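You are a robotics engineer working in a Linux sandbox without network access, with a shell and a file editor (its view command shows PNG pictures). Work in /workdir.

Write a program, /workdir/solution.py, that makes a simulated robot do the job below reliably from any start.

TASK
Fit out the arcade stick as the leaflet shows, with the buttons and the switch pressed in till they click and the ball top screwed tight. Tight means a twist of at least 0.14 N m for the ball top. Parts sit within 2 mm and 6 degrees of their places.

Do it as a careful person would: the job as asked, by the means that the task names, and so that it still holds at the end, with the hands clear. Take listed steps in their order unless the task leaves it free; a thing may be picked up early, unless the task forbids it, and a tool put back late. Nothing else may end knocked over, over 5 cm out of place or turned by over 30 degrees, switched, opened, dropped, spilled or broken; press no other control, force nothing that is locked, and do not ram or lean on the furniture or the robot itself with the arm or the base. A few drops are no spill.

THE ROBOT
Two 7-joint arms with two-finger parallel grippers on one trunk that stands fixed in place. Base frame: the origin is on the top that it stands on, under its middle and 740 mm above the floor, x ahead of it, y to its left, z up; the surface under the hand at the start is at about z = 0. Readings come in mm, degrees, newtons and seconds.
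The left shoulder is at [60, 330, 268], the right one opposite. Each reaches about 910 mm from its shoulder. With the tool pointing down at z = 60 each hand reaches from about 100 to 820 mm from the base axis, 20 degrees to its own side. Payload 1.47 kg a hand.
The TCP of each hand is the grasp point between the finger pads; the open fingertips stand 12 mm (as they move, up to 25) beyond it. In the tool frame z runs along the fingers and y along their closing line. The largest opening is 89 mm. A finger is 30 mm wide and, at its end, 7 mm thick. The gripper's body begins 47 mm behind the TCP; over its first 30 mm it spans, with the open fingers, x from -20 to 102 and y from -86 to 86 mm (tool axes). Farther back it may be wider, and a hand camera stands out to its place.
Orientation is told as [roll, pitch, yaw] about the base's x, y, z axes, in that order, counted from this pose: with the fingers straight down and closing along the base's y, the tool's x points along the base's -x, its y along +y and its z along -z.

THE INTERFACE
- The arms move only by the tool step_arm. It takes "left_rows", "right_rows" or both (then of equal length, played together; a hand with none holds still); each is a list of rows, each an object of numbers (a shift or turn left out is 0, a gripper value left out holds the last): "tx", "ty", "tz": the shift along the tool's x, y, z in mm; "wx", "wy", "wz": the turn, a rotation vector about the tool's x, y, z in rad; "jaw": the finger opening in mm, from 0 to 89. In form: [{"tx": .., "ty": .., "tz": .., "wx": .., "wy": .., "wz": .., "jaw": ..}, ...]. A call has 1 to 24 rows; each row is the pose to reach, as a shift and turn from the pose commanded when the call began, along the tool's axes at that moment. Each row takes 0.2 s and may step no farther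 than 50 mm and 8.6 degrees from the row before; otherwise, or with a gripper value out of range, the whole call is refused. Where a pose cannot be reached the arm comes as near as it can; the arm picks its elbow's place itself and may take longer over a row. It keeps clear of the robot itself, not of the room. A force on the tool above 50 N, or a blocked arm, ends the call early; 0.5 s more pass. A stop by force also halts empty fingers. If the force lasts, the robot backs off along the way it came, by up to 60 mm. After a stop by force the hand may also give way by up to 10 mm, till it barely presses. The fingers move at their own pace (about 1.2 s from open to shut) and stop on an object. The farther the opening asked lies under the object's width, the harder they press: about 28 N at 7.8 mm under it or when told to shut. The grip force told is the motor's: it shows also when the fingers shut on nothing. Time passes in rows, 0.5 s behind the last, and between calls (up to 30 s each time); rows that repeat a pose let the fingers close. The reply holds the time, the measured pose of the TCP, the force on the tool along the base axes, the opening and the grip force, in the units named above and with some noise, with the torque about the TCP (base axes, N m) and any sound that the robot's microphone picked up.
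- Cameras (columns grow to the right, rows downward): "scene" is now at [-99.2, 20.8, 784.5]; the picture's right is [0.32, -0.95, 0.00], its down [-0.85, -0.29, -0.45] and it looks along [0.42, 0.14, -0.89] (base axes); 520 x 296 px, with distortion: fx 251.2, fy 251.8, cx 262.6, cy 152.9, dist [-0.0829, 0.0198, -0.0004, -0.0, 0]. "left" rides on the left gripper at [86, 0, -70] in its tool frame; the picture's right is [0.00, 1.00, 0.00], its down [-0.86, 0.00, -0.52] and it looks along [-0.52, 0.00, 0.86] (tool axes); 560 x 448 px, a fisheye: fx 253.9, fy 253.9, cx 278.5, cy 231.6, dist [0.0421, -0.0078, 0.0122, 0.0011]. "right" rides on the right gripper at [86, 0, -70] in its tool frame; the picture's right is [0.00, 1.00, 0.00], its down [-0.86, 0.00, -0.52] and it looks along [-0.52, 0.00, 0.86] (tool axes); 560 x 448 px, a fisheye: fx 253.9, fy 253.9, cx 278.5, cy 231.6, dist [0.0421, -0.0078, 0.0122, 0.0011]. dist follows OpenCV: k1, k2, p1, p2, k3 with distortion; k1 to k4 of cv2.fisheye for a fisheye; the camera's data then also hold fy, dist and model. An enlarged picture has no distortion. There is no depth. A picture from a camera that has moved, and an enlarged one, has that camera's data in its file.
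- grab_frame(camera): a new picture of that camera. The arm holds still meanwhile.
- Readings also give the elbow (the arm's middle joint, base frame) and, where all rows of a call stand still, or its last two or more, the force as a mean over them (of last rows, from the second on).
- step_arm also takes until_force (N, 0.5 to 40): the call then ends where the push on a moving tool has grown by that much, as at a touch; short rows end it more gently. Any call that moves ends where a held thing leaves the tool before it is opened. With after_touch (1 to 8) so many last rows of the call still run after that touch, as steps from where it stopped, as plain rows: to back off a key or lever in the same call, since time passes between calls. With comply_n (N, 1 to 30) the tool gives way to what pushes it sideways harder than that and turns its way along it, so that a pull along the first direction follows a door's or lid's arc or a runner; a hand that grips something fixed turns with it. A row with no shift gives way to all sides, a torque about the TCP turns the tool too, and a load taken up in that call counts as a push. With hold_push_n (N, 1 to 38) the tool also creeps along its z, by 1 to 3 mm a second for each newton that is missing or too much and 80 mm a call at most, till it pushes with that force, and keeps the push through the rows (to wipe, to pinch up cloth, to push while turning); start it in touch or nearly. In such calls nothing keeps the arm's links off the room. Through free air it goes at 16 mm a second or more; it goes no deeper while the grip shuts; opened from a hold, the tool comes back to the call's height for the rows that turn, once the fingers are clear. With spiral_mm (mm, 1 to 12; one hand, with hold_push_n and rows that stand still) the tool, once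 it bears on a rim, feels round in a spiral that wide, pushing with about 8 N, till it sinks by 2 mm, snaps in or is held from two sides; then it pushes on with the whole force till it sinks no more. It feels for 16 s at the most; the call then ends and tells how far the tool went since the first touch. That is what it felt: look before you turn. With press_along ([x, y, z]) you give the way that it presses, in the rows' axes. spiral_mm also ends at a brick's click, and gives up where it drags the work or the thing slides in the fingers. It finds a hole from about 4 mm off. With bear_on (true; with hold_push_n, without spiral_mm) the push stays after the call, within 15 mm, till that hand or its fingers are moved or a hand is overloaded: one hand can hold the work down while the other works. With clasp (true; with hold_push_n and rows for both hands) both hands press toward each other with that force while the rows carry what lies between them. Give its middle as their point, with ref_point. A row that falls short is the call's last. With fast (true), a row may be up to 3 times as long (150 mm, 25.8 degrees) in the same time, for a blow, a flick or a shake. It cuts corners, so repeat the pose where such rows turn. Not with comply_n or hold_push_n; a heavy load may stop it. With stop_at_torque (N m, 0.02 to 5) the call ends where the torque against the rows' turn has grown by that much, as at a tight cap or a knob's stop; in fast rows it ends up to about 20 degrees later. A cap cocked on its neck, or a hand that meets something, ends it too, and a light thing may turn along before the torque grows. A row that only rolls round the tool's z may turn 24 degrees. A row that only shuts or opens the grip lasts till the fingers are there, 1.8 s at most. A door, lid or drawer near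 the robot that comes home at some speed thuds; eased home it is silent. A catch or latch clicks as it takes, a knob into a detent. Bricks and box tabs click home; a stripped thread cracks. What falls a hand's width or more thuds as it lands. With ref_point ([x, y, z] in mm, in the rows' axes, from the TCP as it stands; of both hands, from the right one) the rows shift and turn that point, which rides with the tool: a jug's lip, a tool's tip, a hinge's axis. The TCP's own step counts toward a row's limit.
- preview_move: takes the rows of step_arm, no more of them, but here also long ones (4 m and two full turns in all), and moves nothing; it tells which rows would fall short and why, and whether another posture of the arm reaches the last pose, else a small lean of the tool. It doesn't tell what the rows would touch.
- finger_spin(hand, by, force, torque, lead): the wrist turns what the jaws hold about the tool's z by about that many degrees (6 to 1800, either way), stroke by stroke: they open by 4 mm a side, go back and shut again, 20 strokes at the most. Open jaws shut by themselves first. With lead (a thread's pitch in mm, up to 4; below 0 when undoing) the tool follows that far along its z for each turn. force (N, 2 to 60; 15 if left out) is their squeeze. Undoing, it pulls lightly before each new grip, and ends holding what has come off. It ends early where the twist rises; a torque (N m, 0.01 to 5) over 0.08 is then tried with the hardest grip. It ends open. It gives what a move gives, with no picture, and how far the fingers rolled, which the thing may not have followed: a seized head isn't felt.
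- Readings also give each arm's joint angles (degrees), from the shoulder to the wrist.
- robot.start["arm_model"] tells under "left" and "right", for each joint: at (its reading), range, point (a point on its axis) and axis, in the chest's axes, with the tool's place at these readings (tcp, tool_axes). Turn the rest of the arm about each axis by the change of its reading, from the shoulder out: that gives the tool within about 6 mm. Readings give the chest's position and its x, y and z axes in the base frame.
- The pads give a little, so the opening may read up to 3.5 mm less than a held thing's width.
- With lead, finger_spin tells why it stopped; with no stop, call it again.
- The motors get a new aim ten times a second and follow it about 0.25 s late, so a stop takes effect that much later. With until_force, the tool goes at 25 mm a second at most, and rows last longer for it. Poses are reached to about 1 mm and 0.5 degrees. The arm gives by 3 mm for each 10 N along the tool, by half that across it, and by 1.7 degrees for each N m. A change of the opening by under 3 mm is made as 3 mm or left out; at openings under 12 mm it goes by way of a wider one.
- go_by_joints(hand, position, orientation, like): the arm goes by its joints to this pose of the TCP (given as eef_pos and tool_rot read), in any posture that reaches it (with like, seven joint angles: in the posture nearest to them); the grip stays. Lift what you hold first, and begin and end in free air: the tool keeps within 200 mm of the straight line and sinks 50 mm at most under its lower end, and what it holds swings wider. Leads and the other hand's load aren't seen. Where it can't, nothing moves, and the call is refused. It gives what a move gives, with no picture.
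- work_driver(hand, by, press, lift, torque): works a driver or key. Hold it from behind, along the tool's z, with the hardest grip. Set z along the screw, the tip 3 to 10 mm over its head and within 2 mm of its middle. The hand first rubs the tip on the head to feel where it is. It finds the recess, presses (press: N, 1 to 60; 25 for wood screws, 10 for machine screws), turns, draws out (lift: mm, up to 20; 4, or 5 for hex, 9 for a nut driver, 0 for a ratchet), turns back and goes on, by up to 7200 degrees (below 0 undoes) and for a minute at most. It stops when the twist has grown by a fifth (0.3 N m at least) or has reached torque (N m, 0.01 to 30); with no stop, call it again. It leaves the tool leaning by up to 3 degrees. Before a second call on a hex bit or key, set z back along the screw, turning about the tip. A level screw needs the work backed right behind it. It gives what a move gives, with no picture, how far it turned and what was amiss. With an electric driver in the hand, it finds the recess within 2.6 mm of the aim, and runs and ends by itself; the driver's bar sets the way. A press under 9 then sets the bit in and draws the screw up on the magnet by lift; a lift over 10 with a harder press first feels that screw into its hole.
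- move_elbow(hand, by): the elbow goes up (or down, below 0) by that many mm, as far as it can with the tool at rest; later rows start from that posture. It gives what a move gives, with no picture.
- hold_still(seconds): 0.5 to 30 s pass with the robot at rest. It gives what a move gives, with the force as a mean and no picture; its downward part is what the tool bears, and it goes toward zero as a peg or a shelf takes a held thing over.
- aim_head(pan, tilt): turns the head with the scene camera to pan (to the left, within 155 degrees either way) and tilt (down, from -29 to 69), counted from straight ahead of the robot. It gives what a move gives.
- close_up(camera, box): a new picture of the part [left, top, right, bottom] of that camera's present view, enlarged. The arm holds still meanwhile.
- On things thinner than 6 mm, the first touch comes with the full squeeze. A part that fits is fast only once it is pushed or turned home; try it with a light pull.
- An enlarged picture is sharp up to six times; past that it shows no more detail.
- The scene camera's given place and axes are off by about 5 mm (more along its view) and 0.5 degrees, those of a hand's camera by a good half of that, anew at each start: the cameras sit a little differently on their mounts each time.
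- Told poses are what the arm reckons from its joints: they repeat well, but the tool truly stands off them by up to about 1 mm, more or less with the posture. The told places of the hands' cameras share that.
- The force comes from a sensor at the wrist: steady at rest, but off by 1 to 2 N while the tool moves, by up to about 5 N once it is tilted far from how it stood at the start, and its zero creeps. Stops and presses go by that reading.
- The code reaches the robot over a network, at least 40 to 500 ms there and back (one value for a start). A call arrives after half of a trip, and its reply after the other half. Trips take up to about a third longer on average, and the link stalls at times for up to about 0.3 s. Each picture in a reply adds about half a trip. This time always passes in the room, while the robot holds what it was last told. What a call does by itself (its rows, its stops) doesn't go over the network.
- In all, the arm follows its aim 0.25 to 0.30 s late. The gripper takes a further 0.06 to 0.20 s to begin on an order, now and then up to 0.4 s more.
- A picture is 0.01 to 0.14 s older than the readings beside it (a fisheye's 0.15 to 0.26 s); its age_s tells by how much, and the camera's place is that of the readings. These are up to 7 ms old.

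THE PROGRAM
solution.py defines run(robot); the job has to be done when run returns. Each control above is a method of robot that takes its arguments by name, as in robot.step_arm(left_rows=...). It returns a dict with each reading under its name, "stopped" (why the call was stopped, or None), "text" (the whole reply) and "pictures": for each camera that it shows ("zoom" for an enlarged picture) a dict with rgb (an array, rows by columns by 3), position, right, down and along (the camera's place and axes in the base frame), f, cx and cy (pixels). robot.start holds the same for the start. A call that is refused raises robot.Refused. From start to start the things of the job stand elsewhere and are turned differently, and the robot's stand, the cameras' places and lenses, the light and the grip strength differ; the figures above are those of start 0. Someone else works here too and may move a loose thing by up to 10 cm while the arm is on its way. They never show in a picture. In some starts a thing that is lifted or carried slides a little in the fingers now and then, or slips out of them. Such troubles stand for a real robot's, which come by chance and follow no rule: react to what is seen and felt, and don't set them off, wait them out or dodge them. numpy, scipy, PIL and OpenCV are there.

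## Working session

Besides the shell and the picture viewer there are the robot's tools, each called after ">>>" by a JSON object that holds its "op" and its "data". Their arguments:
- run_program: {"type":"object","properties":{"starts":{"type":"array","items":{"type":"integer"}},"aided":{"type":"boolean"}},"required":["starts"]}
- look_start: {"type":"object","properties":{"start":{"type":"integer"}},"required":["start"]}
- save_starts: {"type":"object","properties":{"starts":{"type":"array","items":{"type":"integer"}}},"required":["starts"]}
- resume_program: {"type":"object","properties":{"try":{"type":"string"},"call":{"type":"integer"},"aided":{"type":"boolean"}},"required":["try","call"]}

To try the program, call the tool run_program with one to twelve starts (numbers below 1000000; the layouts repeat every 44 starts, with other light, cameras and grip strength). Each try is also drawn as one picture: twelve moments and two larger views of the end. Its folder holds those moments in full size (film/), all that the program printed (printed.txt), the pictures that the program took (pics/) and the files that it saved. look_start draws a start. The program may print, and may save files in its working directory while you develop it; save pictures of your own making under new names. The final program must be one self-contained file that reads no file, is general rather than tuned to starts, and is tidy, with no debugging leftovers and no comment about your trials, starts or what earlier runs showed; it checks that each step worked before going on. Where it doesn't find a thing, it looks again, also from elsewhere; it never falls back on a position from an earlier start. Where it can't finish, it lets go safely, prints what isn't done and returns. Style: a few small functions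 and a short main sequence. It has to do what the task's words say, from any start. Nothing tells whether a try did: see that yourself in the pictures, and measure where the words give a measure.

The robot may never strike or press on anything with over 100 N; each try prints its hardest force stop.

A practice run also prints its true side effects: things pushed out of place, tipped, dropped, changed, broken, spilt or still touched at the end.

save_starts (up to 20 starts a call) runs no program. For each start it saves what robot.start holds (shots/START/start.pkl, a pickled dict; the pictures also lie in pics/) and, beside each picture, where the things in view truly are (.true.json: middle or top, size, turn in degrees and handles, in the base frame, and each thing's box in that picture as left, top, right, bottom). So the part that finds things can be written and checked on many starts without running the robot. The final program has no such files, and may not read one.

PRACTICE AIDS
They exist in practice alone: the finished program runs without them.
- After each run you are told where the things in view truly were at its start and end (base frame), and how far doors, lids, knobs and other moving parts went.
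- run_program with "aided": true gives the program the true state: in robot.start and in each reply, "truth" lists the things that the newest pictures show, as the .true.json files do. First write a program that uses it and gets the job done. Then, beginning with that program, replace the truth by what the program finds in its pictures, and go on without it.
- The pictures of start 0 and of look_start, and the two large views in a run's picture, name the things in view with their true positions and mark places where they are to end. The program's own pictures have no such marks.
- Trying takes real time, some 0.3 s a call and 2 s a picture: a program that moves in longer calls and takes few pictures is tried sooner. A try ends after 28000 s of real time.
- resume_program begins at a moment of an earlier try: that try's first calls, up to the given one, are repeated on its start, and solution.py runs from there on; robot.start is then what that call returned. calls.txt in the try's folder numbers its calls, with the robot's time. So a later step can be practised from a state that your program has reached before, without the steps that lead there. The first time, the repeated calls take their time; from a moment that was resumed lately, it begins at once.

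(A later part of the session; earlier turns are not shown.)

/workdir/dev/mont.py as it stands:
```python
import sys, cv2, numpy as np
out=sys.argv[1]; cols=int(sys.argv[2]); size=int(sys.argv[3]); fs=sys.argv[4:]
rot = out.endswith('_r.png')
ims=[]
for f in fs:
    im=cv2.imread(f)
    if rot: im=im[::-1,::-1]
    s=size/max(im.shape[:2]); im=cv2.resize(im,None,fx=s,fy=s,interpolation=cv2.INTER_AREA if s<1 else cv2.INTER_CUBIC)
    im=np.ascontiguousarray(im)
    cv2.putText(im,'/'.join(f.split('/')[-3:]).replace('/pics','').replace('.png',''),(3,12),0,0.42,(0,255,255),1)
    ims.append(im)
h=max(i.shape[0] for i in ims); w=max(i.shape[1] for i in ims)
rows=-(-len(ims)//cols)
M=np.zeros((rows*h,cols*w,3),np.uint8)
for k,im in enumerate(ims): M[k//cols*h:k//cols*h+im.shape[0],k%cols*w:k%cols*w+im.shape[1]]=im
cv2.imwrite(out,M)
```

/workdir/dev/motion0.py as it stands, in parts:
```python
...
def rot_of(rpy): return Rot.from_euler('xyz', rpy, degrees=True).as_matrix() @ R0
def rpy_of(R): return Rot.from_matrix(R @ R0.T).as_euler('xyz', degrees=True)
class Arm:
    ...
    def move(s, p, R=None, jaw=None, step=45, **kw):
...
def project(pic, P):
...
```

>>> {"op": "run_program", "data": {"starts": [1,2,3,4,5,6,7,8,9,10,45,47], "aided": true}}

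```text
start 1: the program ran to its end; ended at 5 s after 4 calls; force stops 0; side effects: none; picture: runs/005_start1/film.png
truly, at the start (base frame, mm): shaft sleeve middle [347.0, 313.0, 6.0], turned 0.0 degrees; dust washer middle [284.0, 200.0, 13.0], turned 91.0 degrees; large arcade button middle [413.0, -381.0, 14.0], turned -104.0 degrees; large arcade button middle [123.0, -27.0, 14.0], turned 138.0 degrees; large arcade button middle [298.0, -426.0, 14.0], turned 45.0 degrees; large arcade button middle [140.0, 104.0, 14.0], turned 118.0 degrees; large arcade button middle [473.0, -318.0, 14.0], turned 0.0 degrees; large arcade button middle [406.0, -252.0, 18.0], turned 20.0 degrees; large arcade button middle [398.0, 257.0, 18.0], turned -65.0 degrees; large arcade button middle [439.0, -57.0, 14.0], turned 172.0 degrees; small arcade button middle [144.0, -157.0, 14.0], turned 87.0 degrees; small arcade button middle [423.0, 25.0, 14.0], turned -50.0 degrees; small arcade button middle [23.0, -171.0, 14.0], turned -43.0 degrees; rocker switch middle [296.0, -261.0, 12.0], turned -43.0 degrees; ball top middle [55.0, 217.0, 17.0], turned -180.0 degrees; kitting tray middle [308.0, -274.0, 4.0], turned -90.0 degrees
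truly, at the end (base frame, mm): shaft sleeve middle [347.0, 313.0, 6.0], turned 0.0 degrees; dust washer middle [284.0, 200.0, 13.0], turned 91.0 degrees; large arcade button middle [413.0, -381.0, 14.0], turned -104.0 degrees; large arcade button middle [123.0, -27.0, 14.0], turned 138.0 degrees; large arcade button middle [298.0, -426.0, 14.0], turned 45.0 degrees; large arcade button middle [140.0, 104.0, 14.0], turned 118.0 degrees; large arcade button middle [473.0, -318.0, 14.0], turned 0.0 degrees; large arcade button middle [406.0, -252.0, 18.0], turned 20.0 degrees; large arcade button middle [398.0, 257.0, 18.0], turned -65.0 degrees; large arcade button middle [439.0, -57.0, 14.0], turned 172.0 degrees; small arcade button middle [144.0, -157.0, 14.0], turned 87.0 degrees; small arcade button middle [423.0, 25.0, 14.0], turned -50.0 degrees; small arcade button middle [23.0, -171.0, 14.0], turned -43.0 degrees; rocker switch middle [296.0, -261.0, 12.0], turned -43.0 degrees; ball top middle [55.0, 217.0, 17.0], turned -180.0 degrees; arcade stick case middle [290.0, -30.0, 46.0], turned -90.0 degrees

start 2: the program ran to its end; ended at 5 s after 4 calls; force stops 0; side effects: none; picture: runs/005_start2/film.png
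truly, at the start (base frame, mm): shaft sleeve middle [459.0, -129.0, 16.0], turned 70.0 degrees; dust washer middle [324.0, 134.0, 13.0], turned 90.0 degrees; large arcade button middle [474.0, -215.0, 14.0], turned 24.0 degrees; large arcade button middle [355.0, 265.0, 14.0], turned 101.0 degrees; large arcade button middle [392.0, -461.0, 14.0], turned -172.0 degrees; large arcade button middle [87.0, 143.0, 14.0], turned -163.0 degrees; large arcade button middle [428.0, -334.0, 18.0], turned 38.0 degrees; large arcade button middle [583.0, -356.0, 14.0], turned -155.0 degrees; large arcade button middle [152.0, 14.0, 14.0], turned -140.0 degrees; large arcade button middle [189.0, -384.0, 14.0], turned -149.0 degrees; small arcade button middle [508.0, -439.0, 14.0], turned -167.0 degrees; small arcade button middle [547.0, 167.0, 14.0], turned 27.0 degrees; small arcade button middle [329.0, -366.0, 18.0], turned 136.0 degrees; rocker switch middle [277.0, -445.0, 8.0], turned 157.0 degrees; ball top middle [136.0, 229.0, 17.0], turned -130.0 degrees; arcade stick case middle [340.0, -80.0, 46.0], turned -90.0 degrees
truly, at the end (base frame, mm): shaft sleeve middle [459.0, -129.0, 16.0], turned 70.0 degrees; dust washer middle [324.0, 134.0, 13.0], turned 90.0 degrees; large arcade button middle [474.0, -215.0, 14.0], turned 24.0 degrees; large arcade button middle [355.0, 265.0, 14.0], turned 101.0 degrees; large arcade button middle [392.0, -461.0, 14.0], turned -172.0 degrees; large arcade button middle [87.0, 143.0, 14.0], turned -163.0 degrees; large arcade button middle [428.0, -334.0, 18.0], turned 38.0 degrees; large arcade button middle [583.0, -356.0, 14.0], turned -155.0 degrees; large arcade button middle [152.0, 14.0, 14.0], turned -140.0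 degrees; large arcade button middle [189.0, -384.0, 14.0], turned -149.0 degrees; small arcade button middle [508.0, -439.0, 14.0], turned -167.0 degrees; small arcade button middle [547.0, 167.0, 14.0], turned 27.0 degrees; small arcade button middle [329.0, -366.0, 18.0], turned 136.0 degrees; rocker switch middle [277.0, -445.0, 8.0], turned 157.0 degrees; ball top middle [136.0, 229.0, 17.0], turned -130.0 degrees; purple thumb cap middle [263.0, 432.0, 13.0], turned -90.0 degrees

start 3: the program ran to its end; ended at 6 s after 4 calls; force stops 0; side effects: none; picture: runs/005_start3/film.png
truly, at the start (base frame, mm): shaft sleeve middle [246.0, 167.0, 20.0], turned 11.0 degrees; dust washer middle [308.0, 128.0, 13.0], turned 90.0 degrees; large arcade button middle [366.0, -438.0, 14.0], turned 46.0 degrees; large arcade button middle [128.0, -54.0, 14.0], turned -58.0 degrees; large arcade button middle [488.0, -255.0, 14.0], turned 117.0 degrees; large arcade button middle [54.0, 169.0, 14.0], turned 34.0 degrees; large arcade button middle [474.0, -82.0, 14.0], turned 89.0 degrees; large arcade button middle [177.0, -154.0, 14.0], turned 41.0 degrees; large arcade button middle [158.0, 7.0, 14.0], turned -143.0 degrees; large arcade button middle [270.0, -420.0, 14.0], turned 140.0 degrees; small arcade button middle [516.0, -424.0, 14.0], turned -76.0 degrees; small arcade button middle [142.0, 139.0, 14.0], turned -150.0 degrees; small arcade button middle [431.0, -372.0, 18.0], turned 40.0 degrees; rocker switch middle [292.0, -334.0, 12.0], turned 78.0 degrees; ball top middle [504.0, 198.0, 17.0], turned 110.0 degrees; leaflet middle [624.0, -73.0, 133.0], turned -89.0 degrees
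truly, at the end (base frame, mm): shaft sleeve middle [246.0, 167.0, 20.0], turned 11.0 degrees; dust washer middle [308.0, 128.0, 13.0], turned 90.0 degrees; large arcade button middle [366.0, -438.0, 14.0], turned 46.0 degrees; large arcade button middle [128.0, -54.0, 14.0], turned -58.0 degrees; large arcade button middle [488.0, -255.0, 14.0], turned 117.0 degrees; large arcade button middle [54.0, 169.0, 14.0], turned 34.0 degrees; large arcade button middle [474.0, -82.0, 14.0], turned 89.0 degrees; large arcade button middle [177.0, -154.0, 14.0], turned 41.0 degrees; large arcade button middle [158.0, 7.0, 14.0], turned -143.0 degrees; large arcade button middle [270.0, -420.0, 14.0], turned 140.0 degrees; small arcade button middle [516.0, -424.0, 14.0], turned -76.0 degrees; small arcade button middle [142.0, 139.0, 14.0], turned -150.0 degrees; small arcade button middle [431.0, -372.0, 18.0], turned 40.0 degrees; rocker switch middle [292.0, -334.0, 12.0], turned 78.0 degrees; ball top middle [504.0, 198.0, 17.0], turned 110.0 degrees; purple thumb cap middle [263.0, 432.0, 13.0], turned -90.0 degrees

start 4: the program ran to its end; ended at 6 s after 4 calls; force stops 0; side effects: none; picture: runs/005_start4/film.png
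truly, at the start (base frame, mm): shaft sleeve middle [293.0, 382.0, 16.0], turned 94.0 degrees; dust washer middle [270.0, 243.0, 13.0], turned 93.0 degrees; large arcade button middle [464.0, -330.0, 14.0], turned -33.0 degrees; large arcade button middle [471.0, 219.0, 14.0], turned -19.0 degrees; large arcade button middle [387.0, -266.0, 18.0], turned -86.0 degrees; large arcade button middle [383.0, 289.0, 18.0], turned -44.0 degrees; large arcade button middle [550.0, -301.0, 14.0], turned -39.0 degrees; large arcade button middle [338.0, -367.0, 14.0], turned -64.0 degrees; large arcade button middle [310.0, 333.0, 21.0], turned -47.0 degrees; large arcade button middle [492.0, -61.0, 14.0], turned -64.0 degrees; small arcade button middle [254.0, -247.0, 18.0], turned -113.0 degrees; small arcade button middle [153.0, 65.0, 14.0], turned 97.0 degrees; small arcade button middle [120.0, 10.0, 14.0], turned 110.0 degrees; rocker switch middle [95.0, -209.0, 8.0], turned 136.0 degrees; ball top middle [179.0, 286.0, 24.0], turned 10.0 degrees; leaflet middle [628.0, 47.0, 133.0], turned -91.0 degrees
truly, at the end (base frame, mm): shaft sleeve middle [293.0, 382.0, 16.0], turned 94.0 degrees; dust washer middle [270.0, 243.0, 13.0], turned 93.0 degrees; large arcade button middle [464.0, -330.0, 14.0], turned -33.0 degrees; large arcade button middle [471.0, 219.0, 14.0], turned -19.0 degrees; large arcade button middle [387.0, -266.0, 18.0], turned -86.0 degrees; large arcade button middle [383.0, 289.0, 18.0], turned -44.0 degrees; large arcade button middle [550.0, -301.0, 14.0], turned -39.0 degrees; large arcade button middle [338.0, -367.0, 14.0], turned -64.0 degrees; large arcade button middle [310.0, 333.0, 21.0], turned -47.0 degrees; large arcade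 button middle [492.0, -61.0, 14.0], turned -64.0 degrees; small arcade button middle [254.0, -247.0, 18.0], turned -113.0 degrees; small arcade button middle [153.0, 65.0, 14.0], turned 97.0 degrees; small arcade button middle [120.0, 10.0, 14.0], turned 110.0 degrees; rocker switch middle [95.0, -209.0, 8.0], turned 136.0 degrees; ball top middle [179.0, 286.0, 24.0], turned 10.0 degrees; right grip cover middle [276.0, 449.0, 14.0], turned -90.0 degrees

start 5: the program ran to its end; ended at 4 s after 4 calls; force stops 0; side effects: none; picture: runs/005_start5/film.png
truly, at the start (base frame, mm): shaft sleeve middle [536.0, 285.0, 16.0], turned -77.0 degrees; dust washer middle [324.0, 234.0, 13.0], turned 90.0 degrees; large arcade button middle [108.0, -150.0, 14.0], turned -29.0 degrees; large arcade button middle [123.0, 196.0, 14.0], turned -30.0 degrees; large arcade button middle [611.0, -221.0, 14.0], turned -94.0 degrees; large arcade button middle [155.0, 105.0, 14.0], turned -16.0 degrees; large arcade button middle [341.0, -242.0, 18.0], turned -17.0 degrees; large arcade button middle [175.0, -18.0, 14.0], turned -62.0 degrees; large arcade button middle [213.0, 364.0, 14.0], turned -161.0 degrees; large arcade button middle [475.0, 66.0, 14.0], turned -157.0 degrees; small arcade button middle [419.0, -285.0, 18.0], turned 144.0 degrees; small arcade button middle [517.0, 350.0, 14.0], turned -37.0 degrees; small arcade button middle [285.0, -216.0, 18.0], turned -14.0 degrees; rocker switch middle [482.0, -59.0, 8.0], turned -33.0 degrees; ball top middle [168.0, 277.0, 17.0], turned -59.0 degrees; kitting tray middle [352.0, 265.0, 9.0], turned -90.0 degrees
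truly, at the end (base frame, mm): shaft sleeve middle [536.0, 285.0, 16.0], turned -77.0 degrees; dust washer middle [324.0, 234.0, 13.0], turned 90.0 degrees; large arcade button middle [108.0, -150.0, 14.0], turned -29.0 degrees; large arcade button middle [123.0, 196.0, 14.0], turned -30.0 degrees; large arcade button middle [611.0, -221.0, 14.0], turned -94.0 degrees; large arcade button middle [155.0, 105.0, 14.0], turned -16.0 degrees; large arcade button middle [341.0, -242.0, 18.0], turned -17.0 degrees; large arcade button middle [175.0, -18.0, 14.0], turned -62.0 degrees; large arcade button middle [213.0, 364.0, 14.0], turned -161.0 degrees; large arcade button middle [475.0, 66.0, 14.0], turned -157.0 degrees; small arcade button middle [419.0, -285.0, 18.0], turned 144.0 degrees; small arcade button middle [517.0, 350.0, 14.0], turned -37.0 degrees; small arcade button middle [285.0, -216.0, 18.0], turned -14.0 degrees; rocker switch middle [482.0, -59.0, 8.0], turned -33.0 degrees; ball top middle [168.0, 277.0, 17.0], turned -59.0 degrees; right grip cover middle [276.0, 449.0, 14.0], turned -90.0 degrees

start 6: the program ran to its end; ended at 4 s after 4 calls; force stops 0; side effects: none; picture: runs/005_start6/film.png
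truly, at the start (base frame, mm): shaft sleeve middle [410.0, 354.0, 16.0], turned 91.0 degrees; dust washer middle [224.0, 334.0, 13.0], turned 90.0 degrees; large arcade button middle [398.0, -151.0, 14.0], turned 14.0 degrees; large arcade button middle [401.0, 475.0, 14.0], turned 38.0 degrees; large arcade button middle [170.0, -86.0, 18.0], turned 69.0 degrees; large arcade button middle [331.0, 468.0, 14.0], turned 144.0 degrees; large arcade button middle [350.0, -257.0, 14.0], turned -73.0 degrees; large arcade button middle [43.0, -103.0, 14.0], turned 5.0 degrees; large arcade button middle [393.0, 409.0, 14.0], turned -132.0 degrees; large arcade button middle [374.0, 160.0, 14.0], turned -108.0 degrees; small arcade button middle [259.0, -248.0, 14.0], turned -125.0 degrees; small arcade button middle [176.0, 384.0, 18.0], turned -107.0 degrees; small arcade button middle [381.0, 7.0, 14.0], turned 11.0 degrees; rocker switch middle [34.0, -192.0, 8.0], turned 101.0 degrees; ball top middle [180.0, 468.0, 17.0], turned 56.0 degrees; leaflet middle [519.0, 120.0, 133.0], turned -90.0 degrees
truly, at the end (base frame, mm): shaft sleeve middle [410.0, 354.0, 16.0], turned 91.0 degrees; dust washer middle [224.0, 334.0, 13.0], turned 90.0 degrees; large arcade button middle [398.0, -151.0, 14.0], turned 14.0 degrees; large arcade button middle [401.0, 475.0, 14.0], turned 38.0 degrees; large arcade button middle [170.0, -86.0, 18.0], turned 69.0 degrees; large arcade button middle [331.0, 468.0, 14.0], turned 144.0 degrees; large arcade button middle [350.0, -257.0, 14.0], turned -73.0 degrees; large arcade button middle [43.0, -103.0, 14.0], turned 5.0 degrees; large arcade button middle [393.0, 409.0, 14.0], turned -132.0 degrees; large arcade button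 middle [374.0, 160.0, 14.0], turned -108.0 degrees; small arcade button middle [259.0, -248.0, 14.0], turned -125.0 degrees; small arcade button middle [176.0, 384.0, 18.0], turned -107.0 degrees; small arcade button middle [381.0, 7.0, 14.0], turned 11.0 degrees; rocker switch middle [34.0, -192.0, 8.0], turned 101.0 degrees; ball top middle [180.0, 468.0, 17.0], turned 56.0 degrees; arcade stick case middle [240.0, 120.0, 46.0], turned -90.0 degrees

start 7: the program ran to its end; ended at 4 s after 4 calls; force stops 0; side effects: none; picture: runs/005_start7/film.png
truly, at the start (base frame, mm): shaft sleeve middle [618.0, 275.0, 16.0], turned 157.0 degrees; dust washer middle [324.0, 234.0, 13.0], turned 90.0 degrees; large arcade button middle [175.0, -326.0, 14.0], turned -76.0 degrees; large arcade button middle [382.0, 370.0, 14.0], turned -162.0 degrees; large arcade button middle [479.0, -226.0, 18.0], turned 160.0 degrees; large arcade button middle [448.0, 254.0, 18.0], turned -175.0 degrees; large arcade button middle [576.0, -298.0, 14.0], turned 128.0 degrees; large arcade button middle [326.0, -369.0, 14.0], turned 45.0 degrees; large arcade button middle [479.0, 36.0, 14.0], turned 24.0 degrees; large arcade button middle [139.0, -40.0, 14.0], turned -161.0 degrees; small arcade button middle [245.0, -321.0, 14.0], turned -125.0 degrees; small arcade button middle [135.0, 217.0, 14.0], turned -127.0 degrees; small arcade button middle [290.0, -187.0, 18.0], turned 148.0 degrees; rocker switch middle [380.0, -325.0, 8.0], turned -22.0 degrees; ball top middle [557.0, 354.0, 17.0], turned 74.0 degrees; kitting tray middle [382.0, -212.0, 4.0], turned -88.0 degrees
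truly, at the end (base frame, mm): shaft sleeve middle [618.0, 275.0, 16.0], turned 157.0 degrees; dust washer middle [324.0, 234.0, 13.0], turned 90.0 degrees; large arcade button middle [175.0, -326.0, 14.0], turned -76.0 degrees; large arcade button middle [382.0, 370.0, 14.0], turned -162.0 degrees; large arcade button middle [479.0, -226.0, 18.0], turned 160.0 degrees; large arcade button middle [448.0, 254.0, 18.0], turned -175.0 degrees; large arcade button middle [576.0, -298.0, 14.0], turned 128.0 degrees; large arcade button middle [326.0, -369.0, 14.0], turned 45.0 degrees; large arcade button middle [479.0, 36.0, 14.0], turned 24.0 degrees; large arcade button middle [139.0, -40.0, 14.0], turned -161.0 degrees; small arcade button middle [245.0, -321.0, 14.0], turned -125.0 degrees; small arcade button middle [135.0, 217.0, 14.0], turned -127.0 degrees; small arcade button middle [290.0, -187.0, 18.0], turned 148.0 degrees; rocker switch middle [380.0, -325.0, 8.0], turned -22.0 degrees; ball top middle [557.0, 354.0, 17.0], turned 74.0 degrees; right grip cover middle [276.0, 449.0, 14.0], turned -90.0 degrees

start 8: the program ran to its end; ended at 4 s after 4 calls; force stops 0; side effects: none; picture: runs/005_start8/film.png
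truly, at the start (base frame, mm): shaft sleeve middle [240.0, 550.0, 16.0], turned -132.0 degrees; dust washer middle [324.0, 434.0, 13.0], turned 90.0 degrees; large arcade button middle [413.0, -149.0, 14.0], turned -45.0 degrees; large arcade button middle [306.0, 571.0, 14.0], turned 60.0 degrees; large arcade button middle [135.0, -28.0, 14.0], turned 139.0 degrees; large arcade button middle [519.0, 521.0, 14.0], turned -19.0 degrees; large arcade button middle [214.0, -7.0, 14.0], turned -83.0 degrees; large arcade button middle [188.0, 266.0, 14.0], turned 161.0 degrees; large arcade button middle [507.0, 610.0, 14.0], turned -69.0 degrees; large arcade button middle [476.0, 9.0, 18.0], turned 165.0 degrees; small arcade button middle [419.0, -2.0, 18.0], turned 142.0 degrees; small arcade button middle [469.0, 369.0, 14.0], turned 62.0 degrees; small arcade button middle [365.0, -15.0, 18.0], turned 26.0 degrees; rocker switch middle [92.0, 154.0, 8.0], turned 8.0 degrees; ball top middle [136.0, 512.0, 17.0], turned -111.0 degrees; purple thumb cap middle [263.0, 732.0, 13.0], turned -90.0 degrees
truly, at the end (base frame, mm): shaft sleeve middle [240.0, 550.0, 16.0], turned -132.0 degrees; dust washer middle [324.0, 434.0, 13.0], turned 90.0 degrees; large arcade button middle [413.0, -149.0, 14.0], turned -45.0 degrees; large arcade button middle [306.0, 571.0, 14.0], turned 60.0 degrees; large arcade button middle [135.0, -28.0, 14.0], turned 139.0 degrees; large arcade button middle [519.0, 521.0, 14.0], turned -19.0 degrees; large arcade button middle [214.0, -7.0, 14.0], turned -83.0 degrees; large arcade button middle [188.0, 266.0, 14.0], turned 161.0 degrees; large arcade button middle [507.0, 610.0, 14.0], turned -69.0 degrees; large arcade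 button middle [476.0, 9.0, 18.0], turned 165.0 degrees; small arcade button middle [419.0, -2.0, 18.0], turned 142.0 degrees; small arcade button middle [469.0, 369.0, 14.0], turned 62.0 degrees; small arcade button middle [365.0, -15.0, 18.0], turned 26.0 degrees; ball top middle [136.0, 512.0, 17.0], turned -111.0 degrees; arcade stick case middle [340.0, 220.0, 46.0], turned -90.0 degrees; kitting tray middle [352.0, 465.0, 9.0], turned -90.0 degrees

start 9: the program ran to its end; ended at 5 s after 4 calls; force stops 0; side effects: none; picture: runs/005_start9/film.png
truly, at the start (base frame, mm): shaft sleeve middle [645.0, 251.0, 16.0], turned 178.0 degrees; dust washer middle [344.0, 224.0, 13.0], turned 88.0 degrees; large arcade button middle [513.0, -293.0, 14.0], turned -114.0 degrees; large arcade button middle [293.0, 369.0, 14.0], turned 109.0 degrees; large arcade button middle [206.0, 51.0, 14.0], turned 42.0 degrees; large arcade button middle [196.0, 187.0, 14.0], turned 7.0 degrees; large arcade button middle [439.0, -337.0, 14.0], turned 8.0 degrees; large arcade button middle [237.0, -305.0, 14.0], turned -82.0 degrees; large arcade button middle [370.0, 301.0, 18.0], turned -66.0 degrees; large arcade button middle [477.0, -94.0, 14.0], turned -65.0 degrees; small arcade button middle [471.0, -2.0, 14.0], turned 104.0 degrees; small arcade button middle [220.0, 277.0, 14.0], turned 12.0 degrees; small arcade button middle [433.0, -201.0, 18.0], turned 144.0 degrees; rocker switch middle [149.0, 11.0, 8.0], turned 82.0 degrees; ball top middle [475.0, 110.0, 17.0], turned -149.0 degrees; kitting tray middle [352.0, -225.0, 4.0], turned -90.0 degrees
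truly, at the end (base frame, mm): shaft sleeve middle [645.0, 251.0, 16.0], turned 178.0 degrees; dust washer middle [344.0, 224.0, 13.0], turned 88.0 degrees; large arcade button middle [513.0, -293.0, 14.0], turned -114.0 degrees; large arcade button middle [293.0, 369.0, 14.0], turned 109.0 degrees; large arcade button middle [206.0, 51.0, 14.0], turned 42.0 degrees; large arcade button middle [196.0, 187.0, 14.0], turned 7.0 degrees; large arcade button middle [439.0, -337.0, 14.0], turned 8.0 degrees; large arcade button middle [237.0, -305.0, 14.0], turned -82.0 degrees; large arcade button middle [370.0, 301.0, 18.0], turned -66.0 degrees; large arcade button middle [477.0, -94.0, 14.0], turned -65.0 degrees; small arcade button middle [471.0, -2.0, 14.0], turned 104.0 degrees; small arcade button middle [220.0, 277.0, 14.0], turned 12.0 degrees; small arcade button middle [433.0, -201.0, 18.0], turned 144.0 degrees; rocker switch middle [149.0, 11.0, 8.0], turned 82.0 degrees; ball top middle [475.0, 110.0, 17.0], turned -149.0 degrees; right grip cover middle [276.0, 449.0, 14.0], turned -90.0 degrees

start 10: the program ran to its end; ended at 6 s after 4 calls; force stops 0; side effects: none; picture: runs/005_start10/film.png
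truly, at the start (base frame, mm): shaft sleeve middle [439.0, 205.0, 16.0], turned -46.0 degrees; dust washer middle [257.0, 251.0, 13.0], turned 90.0 degrees; large arcade button middle [124.0, -31.0, 14.0], turned -162.0 degrees; large arcade button middle [146.0, 49.0, 14.0], turned -86.0 degrees; large arcade button middle [359.0, -317.0, 14.0], turned 98.0 degrees; large arcade button middle [122.0, 251.0, 14.0], turned 22.0 degrees; large arcade button middle [263.0, -323.0, 14.0], turned -151.0 degrees; large arcade button middle [401.0, -372.0, 14.0], turned -1.0 degrees; large arcade button middle [446.0, 270.0, 14.0], turned -52.0 degrees; large arcade button middle [411.0, -248.0, 18.0], turned 56.0 degrees; small arcade button middle [84.0, -200.0, 14.0], turned -16.0 degrees; small arcade button middle [136.0, 139.0, 14.0], turned 176.0 degrees; small arcade button middle [181.0, -317.0, 14.0], turned -59.0 degrees; rocker switch middle [420.0, 68.0, 8.0], turned 4.0 degrees; ball top middle [183.0, 266.0, 21.0], turned -122.0 degrees; leaflet middle [573.0, -37.0, 133.0], turned -87.0 degrees
truly, at the end (base frame, mm): shaft sleeve middle [439.0, 205.0, 16.0], turned -46.0 degrees; dust washer middle [257.0, 251.0, 13.0], turned 90.0 degrees; large arcade button middle [124.0, -31.0, 14.0], turned -162.0 degrees; large arcade button middle [146.0, 49.0, 14.0], turned -86.0 degrees; large arcade button middle [359.0, -317.0, 14.0], turned 98.0 degrees; large arcade button middle [122.0, 251.0, 14.0], turned 22.0 degrees; large arcade button middle [263.0, -323.0, 14.0], turned -151.0 degrees; large arcade button middle [401.0, -372.0, 14.0], turned -1.0 degrees; large arcade button middle [446.0, 270.0, 14.0], turned -52.0 degrees; large arcade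 button middle [411.0, -248.0, 18.0], turned 56.0 degrees; small arcade button middle [84.0, -200.0, 14.0], turned -16.0 degrees; small arcade button middle [136.0, 139.0, 14.0], turned 176.0 degrees; small arcade button middle [181.0, -317.0, 14.0], turned -59.0 degrees; rocker switch middle [420.0, 68.0, 8.0], turned 4.0 degrees; ball top middle [183.0, 266.0, 21.0], turned -122.0 degrees; right grip cover middle [226.0, 449.0, 14.0], turned -90.0 degrees

start 45: the program ran to its end; ended at 7 s after 4 calls; force stops 0; side effects: none; picture: runs/005_start45/film.png
truly, at the start (base frame, mm): shaft sleeve middle [347.0, 313.0, 6.0], turned 0.0 degrees; dust washer middle [284.0, 200.0, 13.0], turned 91.0 degrees; large arcade button middle [413.0, -381.0, 14.0], turned -104.0 degrees; large arcade button middle [123.0, -27.0, 14.0], turned 138.0 degrees; large arcade button middle [298.0, -426.0, 14.0], turned 45.0 degrees; large arcade button middle [140.0, 104.0, 14.0], turned 118.0 degrees; large arcade button middle [473.0, -318.0, 14.0], turned 0.0 degrees; large arcade button middle [406.0, -252.0, 18.0], turned 20.0 degrees; large arcade button middle [398.0, 257.0, 18.0], turned -65.0 degrees; large arcade button middle [439.0, -57.0, 14.0], turned 172.0 degrees; small arcade button middle [144.0, -157.0, 14.0], turned 87.0 degrees; small arcade button middle [423.0, 25.0, 14.0], turned -50.0 degrees; small arcade button middle [23.0, -171.0, 14.0], turned -43.0 degrees; rocker switch middle [296.0, -261.0, 12.0], turned -43.0 degrees; ball top middle [55.0, 217.0, 17.0], turned -180.0 degrees; kitting tray middle [308.0, -274.0, 4.0], turned -90.0 degrees
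truly, at the end (base frame, mm): shaft sleeve middle [347.0, 313.0, 6.0], turned 0.0 degrees; dust washer middle [284.0, 200.0, 13.0], turned 91.0 degrees; large arcade button middle [413.0, -381.0, 14.0], turned -104.0 degrees; large arcade button middle [123.0, -27.0, 14.0], turned 138.0 degrees; large arcade button middle [298.0, -426.0, 14.0], turned 45.0 degrees; large arcade button middle [140.0, 104.0, 14.0], turned 118.0 degrees; large arcade button middle [473.0, -318.0, 14.0], turned 0.0 degrees; large arcade button middle [406.0, -252.0, 18.0], turned 20.0 degrees; large arcade button middle [398.0, 257.0, 18.0], turned -65.0 degrees; large arcade button middle [439.0, -57.0, 14.0], turned 172.0 degrees; small arcade button middle [144.0, -157.0, 14.0], turned 87.0 degrees; small arcade button middle [423.0, 25.0, 14.0], turned -50.0 degrees; small arcade button middle [23.0, -171.0, 14.0], turned -43.0 degrees; rocker switch middle [296.0, -261.0, 12.0], turned -43.0 degrees; ball top middle [55.0, 217.0, 17.0], turned -180.0 degrees; arcade stick case middle [290.0, -30.0, 46.0], turned -90.0 degrees

start 47: the program ran to its end; ended at 6 s after 4 calls; force stops 0; side effects: none; picture: runs/005_start47/film.png
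truly, at the start (base frame, mm): shaft sleeve middle [246.0, 167.0, 20.0], turned 11.0 degrees; dust washer middle [308.0, 128.0, 13.0], turned 90.0 degrees; large arcade button middle [366.0, -438.0, 14.0], turned 46.0 degrees; large arcade button middle [128.0, -55.0, 14.0], turned -58.0 degrees; large arcade button middle [488.0, -255.0, 14.0], turned 117.0 degrees; large arcade button middle [54.0, 169.0, 14.0], turned 34.0 degrees; large arcade button middle [474.0, -82.0, 14.0], turned 89.0 degrees; large arcade button middle [177.0, -154.0, 14.0], turned 41.0 degrees; large arcade button middle [158.0, 7.0, 14.0], turned -143.0 degrees; large arcade button middle [269.0, -420.0, 14.0], turned 140.0 degrees; small arcade button middle [516.0, -424.0, 14.0], turned -76.0 degrees; small arcade button middle [142.0, 139.0, 14.0], turned -150.0 degrees; small arcade button middle [431.0, -372.0, 18.0], turned 40.0 degrees; rocker switch middle [292.0, -334.0, 12.0], turned 78.0 degrees; ball top middle [504.0, 198.0, 17.0], turned 110.0 degrees; leaflet middle [624.0, -73.0, 133.0], turned -89.0 degrees
truly, at the end (base frame, mm): shaft sleeve middle [246.0, 167.0, 20.0], turned 11.0 degrees; dust washer middle [308.0, 128.0, 13.0], turned 90.0 degrees; large arcade button middle [366.0, -438.0, 14.0], turned 46.0 degrees; large arcade button middle [128.0, -55.0, 14.0], turned -58.0 degrees; large arcade button middle [488.0, -255.0, 14.0], turned 117.0 degrees; large arcade button middle [54.0, 169.0, 14.0], turned 34.0 degrees; large arcade button middle [474.0, -82.0, 14.0], turned 89.0 degrees; large arcade button middle [177.0, -154.0, 14.0], turned 41.0 degrees; large arcade button middle [158.0, 7.0, 14.0], turned -143.0 degrees; large arcade button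 middle [269.0, -420.0, 14.0], turned 140.0 degrees; small arcade button middle [516.0, -424.0, 14.0], turned -76.0 degrees; small arcade button middle [142.0, 139.0, 14.0], turned -150.0 degrees; small arcade button middle [431.0, -372.0, 18.0], turned 40.0 degrees; rocker switch middle [292.0, -334.0, 12.0], turned 78.0 degrees; ball top middle [504.0, 198.0, 17.0], turned 110.0 degrees; purple thumb cap middle [263.0, 432.0, 13.0], turned -90.0 degrees
```

```bash
cd /workdir; python3 dev/mont.py /tmp/m_r.png 4 380 runs/005_start*/pics/*zoom.png
```

```text
(no output)
```

View /tmp/m_r.png

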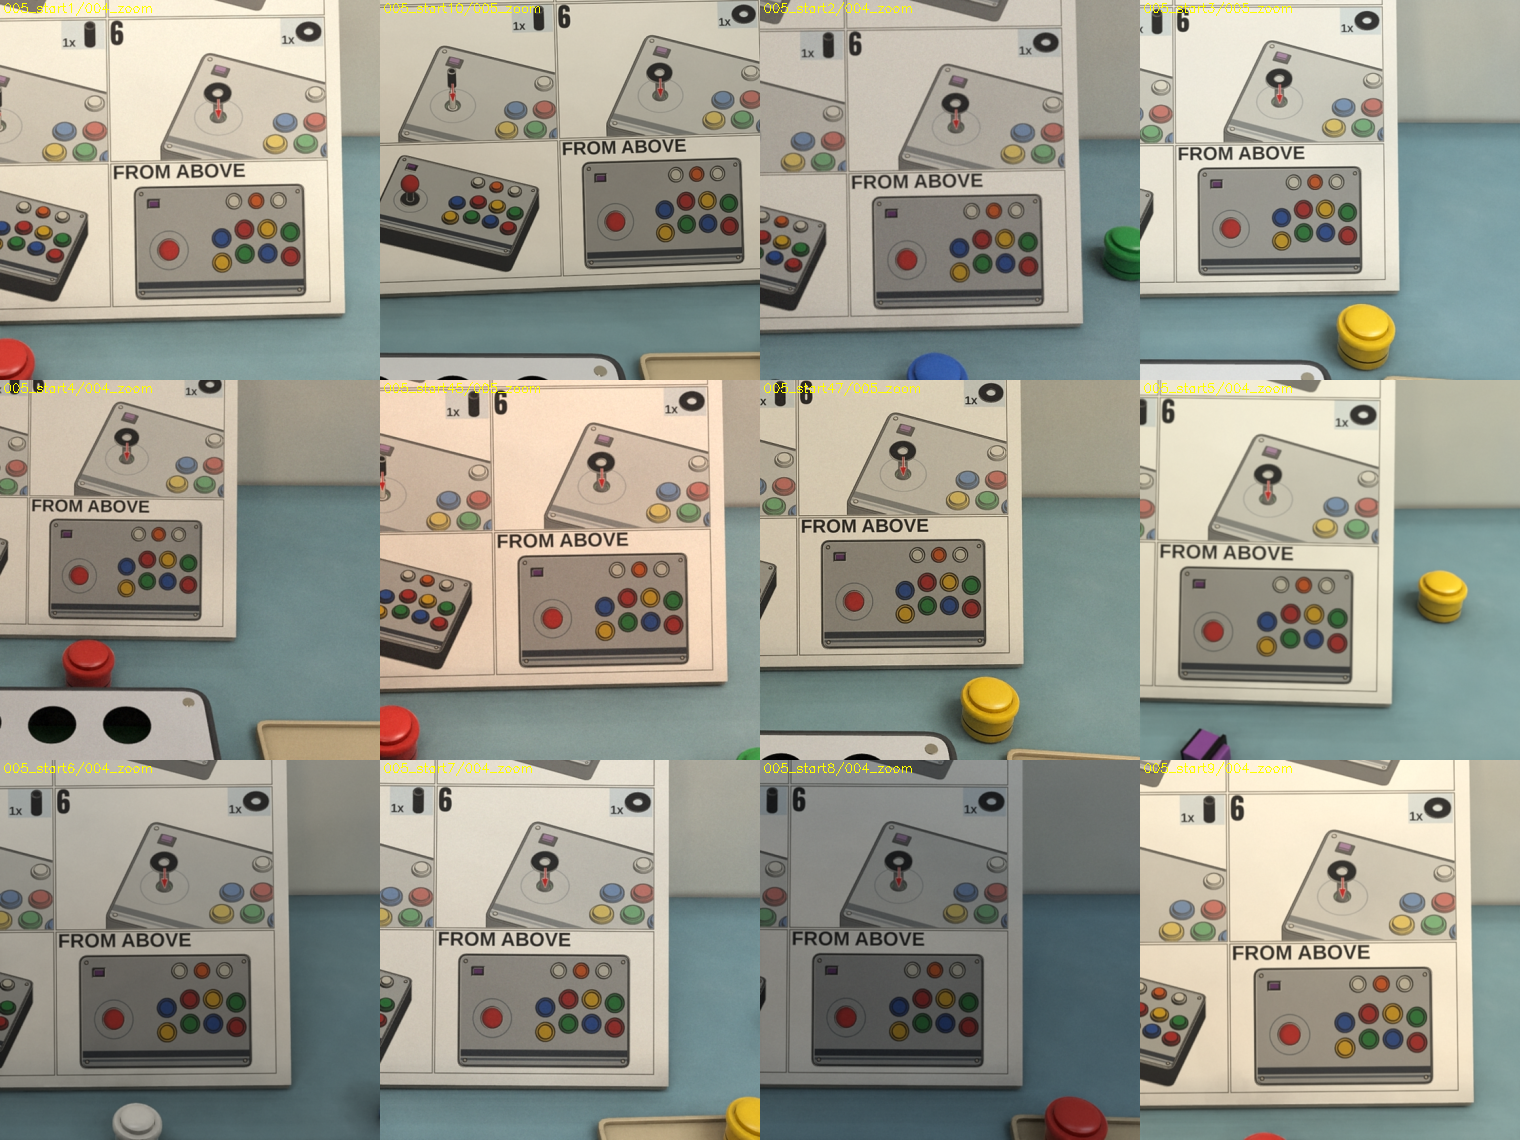

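```bash
cd /workdir; cat >> dev/motion0.py <<'E'
def campic(arm):
    p = np.array(arm.r[arm.hand+'_eef_pos']); R = rot_of(arm.r[arm.hand+'_tool_rot'])
    d = dict(arm.robot.start['pictures'][arm.hand])
    R0_ = rot_of(arm.robot.start[arm.hand+'_tool_rot']); p0 = np.array(arm.robot.start[arm.hand+'_eef_pos'])
    d['position'] = p + R @ R0_.T @ (d['position']-p0)
    for k in ('right','down','along'): d[k] = R @ R0_.T @ d[k]
    return d
def zoom(arm, P, rad):
    c = campic(arm); u, v = project(c, P)[0]
    h = max(20, c['f']*rad/np.linalg.norm(np.array(P)-c['position']))
    return arm.robot.close_up(camera=arm.hand, box=[int(max(0,u-h)), int(max(0,v-h)), int(min(560,u+h)), int(min(448,v+h))])['pictures']['zoom']
def truth(robot, name, k=0):
    return [t for t in robot.start['truth'] if name in t['name']][k]
E
cat dev/motion0.py > solution.py; cat >> solution.py <<'E'
def run(robot):
    L, R = Arm(robot,'left'), Arm(robot,'right')
    L.move([300, 450, 300])
    s = np.array([192,-201,8.])
    for yaw in (-18, 72, 162, 252):
        R.move(s+[0,0,100]); 
        for y in np.linspace(rpy_of(R.R)[2]%360 if yaw>0 and yaw!=72 else rpy_of(R.R)[2], yaw, 2)[1:]: R.move(s+[0,0,100], rot_of([0,0,y]))
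        r = R.move(s+[0,0,25]); print(yaw, r['stopped'], r['right_eef_pos'], r['right_tool_rot'], r['right_joint angles'])
        zoom(R, s, 22)
    R.move(s+[0,0,100]); R.move(s+[0,0,100], rot_of([0,0,120])); R.move(s+[0,0,100], rot_of([0,0,0]))
    b = np.array([310,-262,14.]); R.move(b+[0,0,100]); R.move(b+[30,0,20]); R.move(b+[0,0,100]);
E
python3 - <<'E'
s=open('/workdir/solution.py').read()
s=s.replace("R.move(b+[30,0,20]); R.move(b+[0,0,100]);","R.move(b+[0,0,20]); zoom(R,b,25); R.move(b+[0,0,100])")
s+='''
    b = np.array([323,-82,18.]); R.move(b+[0,0,100]); R.move(b+[-40,-20,60]); zoom(R,b,25); R.move([250,-300,200])
    w = np.array([324,334,13.]); L.move(w+[0,20,150]); L.move(w+[-10,10,70]); zoom(L,w,40)
    L.move(w+[0,0,150])
    w = np.array([449,477,17.]); L.move(w+[0,0,150]); L.move(w+[0,0,30]); zoom(L,w,25); L.move(w+[0,0,150])
    w = np.array([335,205,75.]); L.move(w+[0,0,100]); L.move(w+[0,0,45]); zoom(L,w,35); L.move(w+[0,0,100])
    w = np.array([405,235,50.]); L.move(w+[40,0,100]); zoom(L,w,25)
    L.move([250,150,200]); L.move([250,150,200], rot_of([0,0,-120]))
    robot.grab_frame(camera='left')
    zoom(L,[137,251,16],25)
'''
open('/workdir/solution.py','w').write(s)
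E
```

```text
(no output)
```

>>> {"op": "run_program", "data": {"starts": [0], "aided": true}}

```text
start 0: the program crashed; ended at 38 s after 27 calls; force stops 0; side effects: none; picture: runs/006_start0/film.png
truly, at the start (base frame, mm): shaft sleeve middle [137.0, 251.0, 16.0], turned 10.0 degrees; dust washer middle [324.0, 334.0, 13.0], turned 90.0 degrees; large arcade button middle [310.0, -262.0, 14.0], turned 159.0 degrees; large arcade button middle [452.0, 361.0, 18.0], turned 167.0 degrees; large arcade button middle [433.0, -140.0, 18.0], turned 94.0 degrees; large arcade button middle [181.0, 277.0, 14.0], turned -160.0 degrees; large arcade button middle [441.0, -258.0, 14.0], turned -13.0 degrees; large arcade button middle [170.0, 25.0, 14.0], turned -151.0 degrees; large arcade button middle [244.0, 501.0, 14.0], turned -7.0 degrees; large arcade button middle [98.0, -54.0, 14.0], turned 94.0 degrees; small arcade button middle [468.0, -22.0, 14.0], turned 166.0 degrees; small arcade button middle [165.0, 441.0, 14.0], turned 120.0 degrees; small arcade button middle [323.0, -82.0, 18.0], turned 75.0 degrees; rocker switch middle [192.0, -201.0, 8.0], turned -18.0 degrees; ball top middle [449.0, 477.0, 17.0], turned -143.0 degrees; kitting tray middle [352.0, 365.0, 9.0], turned -90.0 degrees
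truly, at the end (base frame, mm): shaft sleeve middle [137.0, 251.0, 16.0], turned 10.0 degrees; dust washer middle [324.0, 334.0, 13.0], turned 90.0 degrees; large arcade button middle [310.0, -262.0, 14.0], turned 159.0 degrees; large arcade button middle [452.0, 361.0, 18.0], turned 167.0 degrees; large arcade button middle [433.0, -140.0, 18.0], turned 94.0 degrees; large arcade button middle [181.0, 277.0, 14.0], turned -160.0 degrees; large arcade button middle [441.0, -258.0, 14.0], turned -13.0 degrees; large arcade button middle [170.0, 25.0, 14.0], turned -151.0 degrees; large arcade button middle [244.0, 501.0, 14.0], turned -7.0 degrees; large arcade button middle [98.0, -54.0, 14.0], turned 94.0 degrees; small arcade button middle [468.0, -22.0, 14.0], turned 166.0 degrees; small arcade button middle [165.0, 441.0, 14.0], turned 120.0 degrees; small arcade button middle [323.0, -82.0, 18.0], turned 75.0 degrees; rocker switch middle [192.0, -201.0, 8.0], turned -18.0 degrees; ball top middle [449.0, 477.0, 17.0], turned -143.0 degrees; green face button middle [283.0, 557.0, 13.0], turned -94.0 degrees
-18 None [192.0, -201.1, 33.6] [-0.2, -0.1, -18.0] [87.0, -65.0, -73.6, 180.0, -73.6, 65.1, -75.0]
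72 None [192.3, -201.4, 32.7] [0.2, 0.3, 72.0] [92.3, -88.2, -84.4, 178.8, -84.1, 88.5, -161.0]
162 None [190.6, -198.5, 99.8] [0.0, 0.6, 99.1] [111.4, -115.5, -66.1, 172.4, -69.7, 119.0, -175.6]
252 None [189.3, -196.1, 172.7] [0.0, 0.7, 113.6] [134.9, -116.0, -44.9, 161.5, -53.8, 128.9, -175.2]
Traceback (most recent call last):
  File "solution.py", line 66, in run
    b = np.array([323,-82,18.]); R.move(b+[0,0,100]); R.move(b+[-40,-20,60]); zoom(R,b,25); R.move([250,-300,200])
                                                                              ~~~~^^^^^^^^
  File "solution.py", line 51, in zoom
    return arm.robot.close_up(camera=arm.hand, box=[int(max(0,u-h)), int(max(0,v-h)), int(min(560,u+h)), int(min(448,v+h))])['pictures']['zoom']
           ~~~~~~~~~~~~~~~~~~^^^^^^^^^^^^^^^^^^^^^^^^^^^^^^^^^^^^^^^^^^^^^^^^^^^^^^^^^^^^^^^^^^^^^^^^^^^^^^^^^^^^^^^^^^^^^^^
Refused: -12 is not a number from 0 to 448
```

```bash
cd /workdir; python3 dev/mont.py /tmp/m_r.png 3 500 runs/006_start0/pics/*zoom.png; grep -v '^\[' runs/006_start0/printed.txt | head -3
```

```text
-18 None [192.0, -201.1, 33.6] [-0.2, -0.1, -18.0] [87.0, -65.0, -73.6, 180.0, -73.6, 65.1, -75.0]
72 None [192.3, -201.4, 32.7] [0.2, 0.3, 72.0] [92.3, -88.2, -84.4, 178.8, -84.1, 88.5, -161.0]
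162 None [190.6, -198.5, 99.8] [0.0, 0.6, 99.1] [111.4, -115.5, -66.1, 172.4, -69.7, 119.0, -175.6]
```

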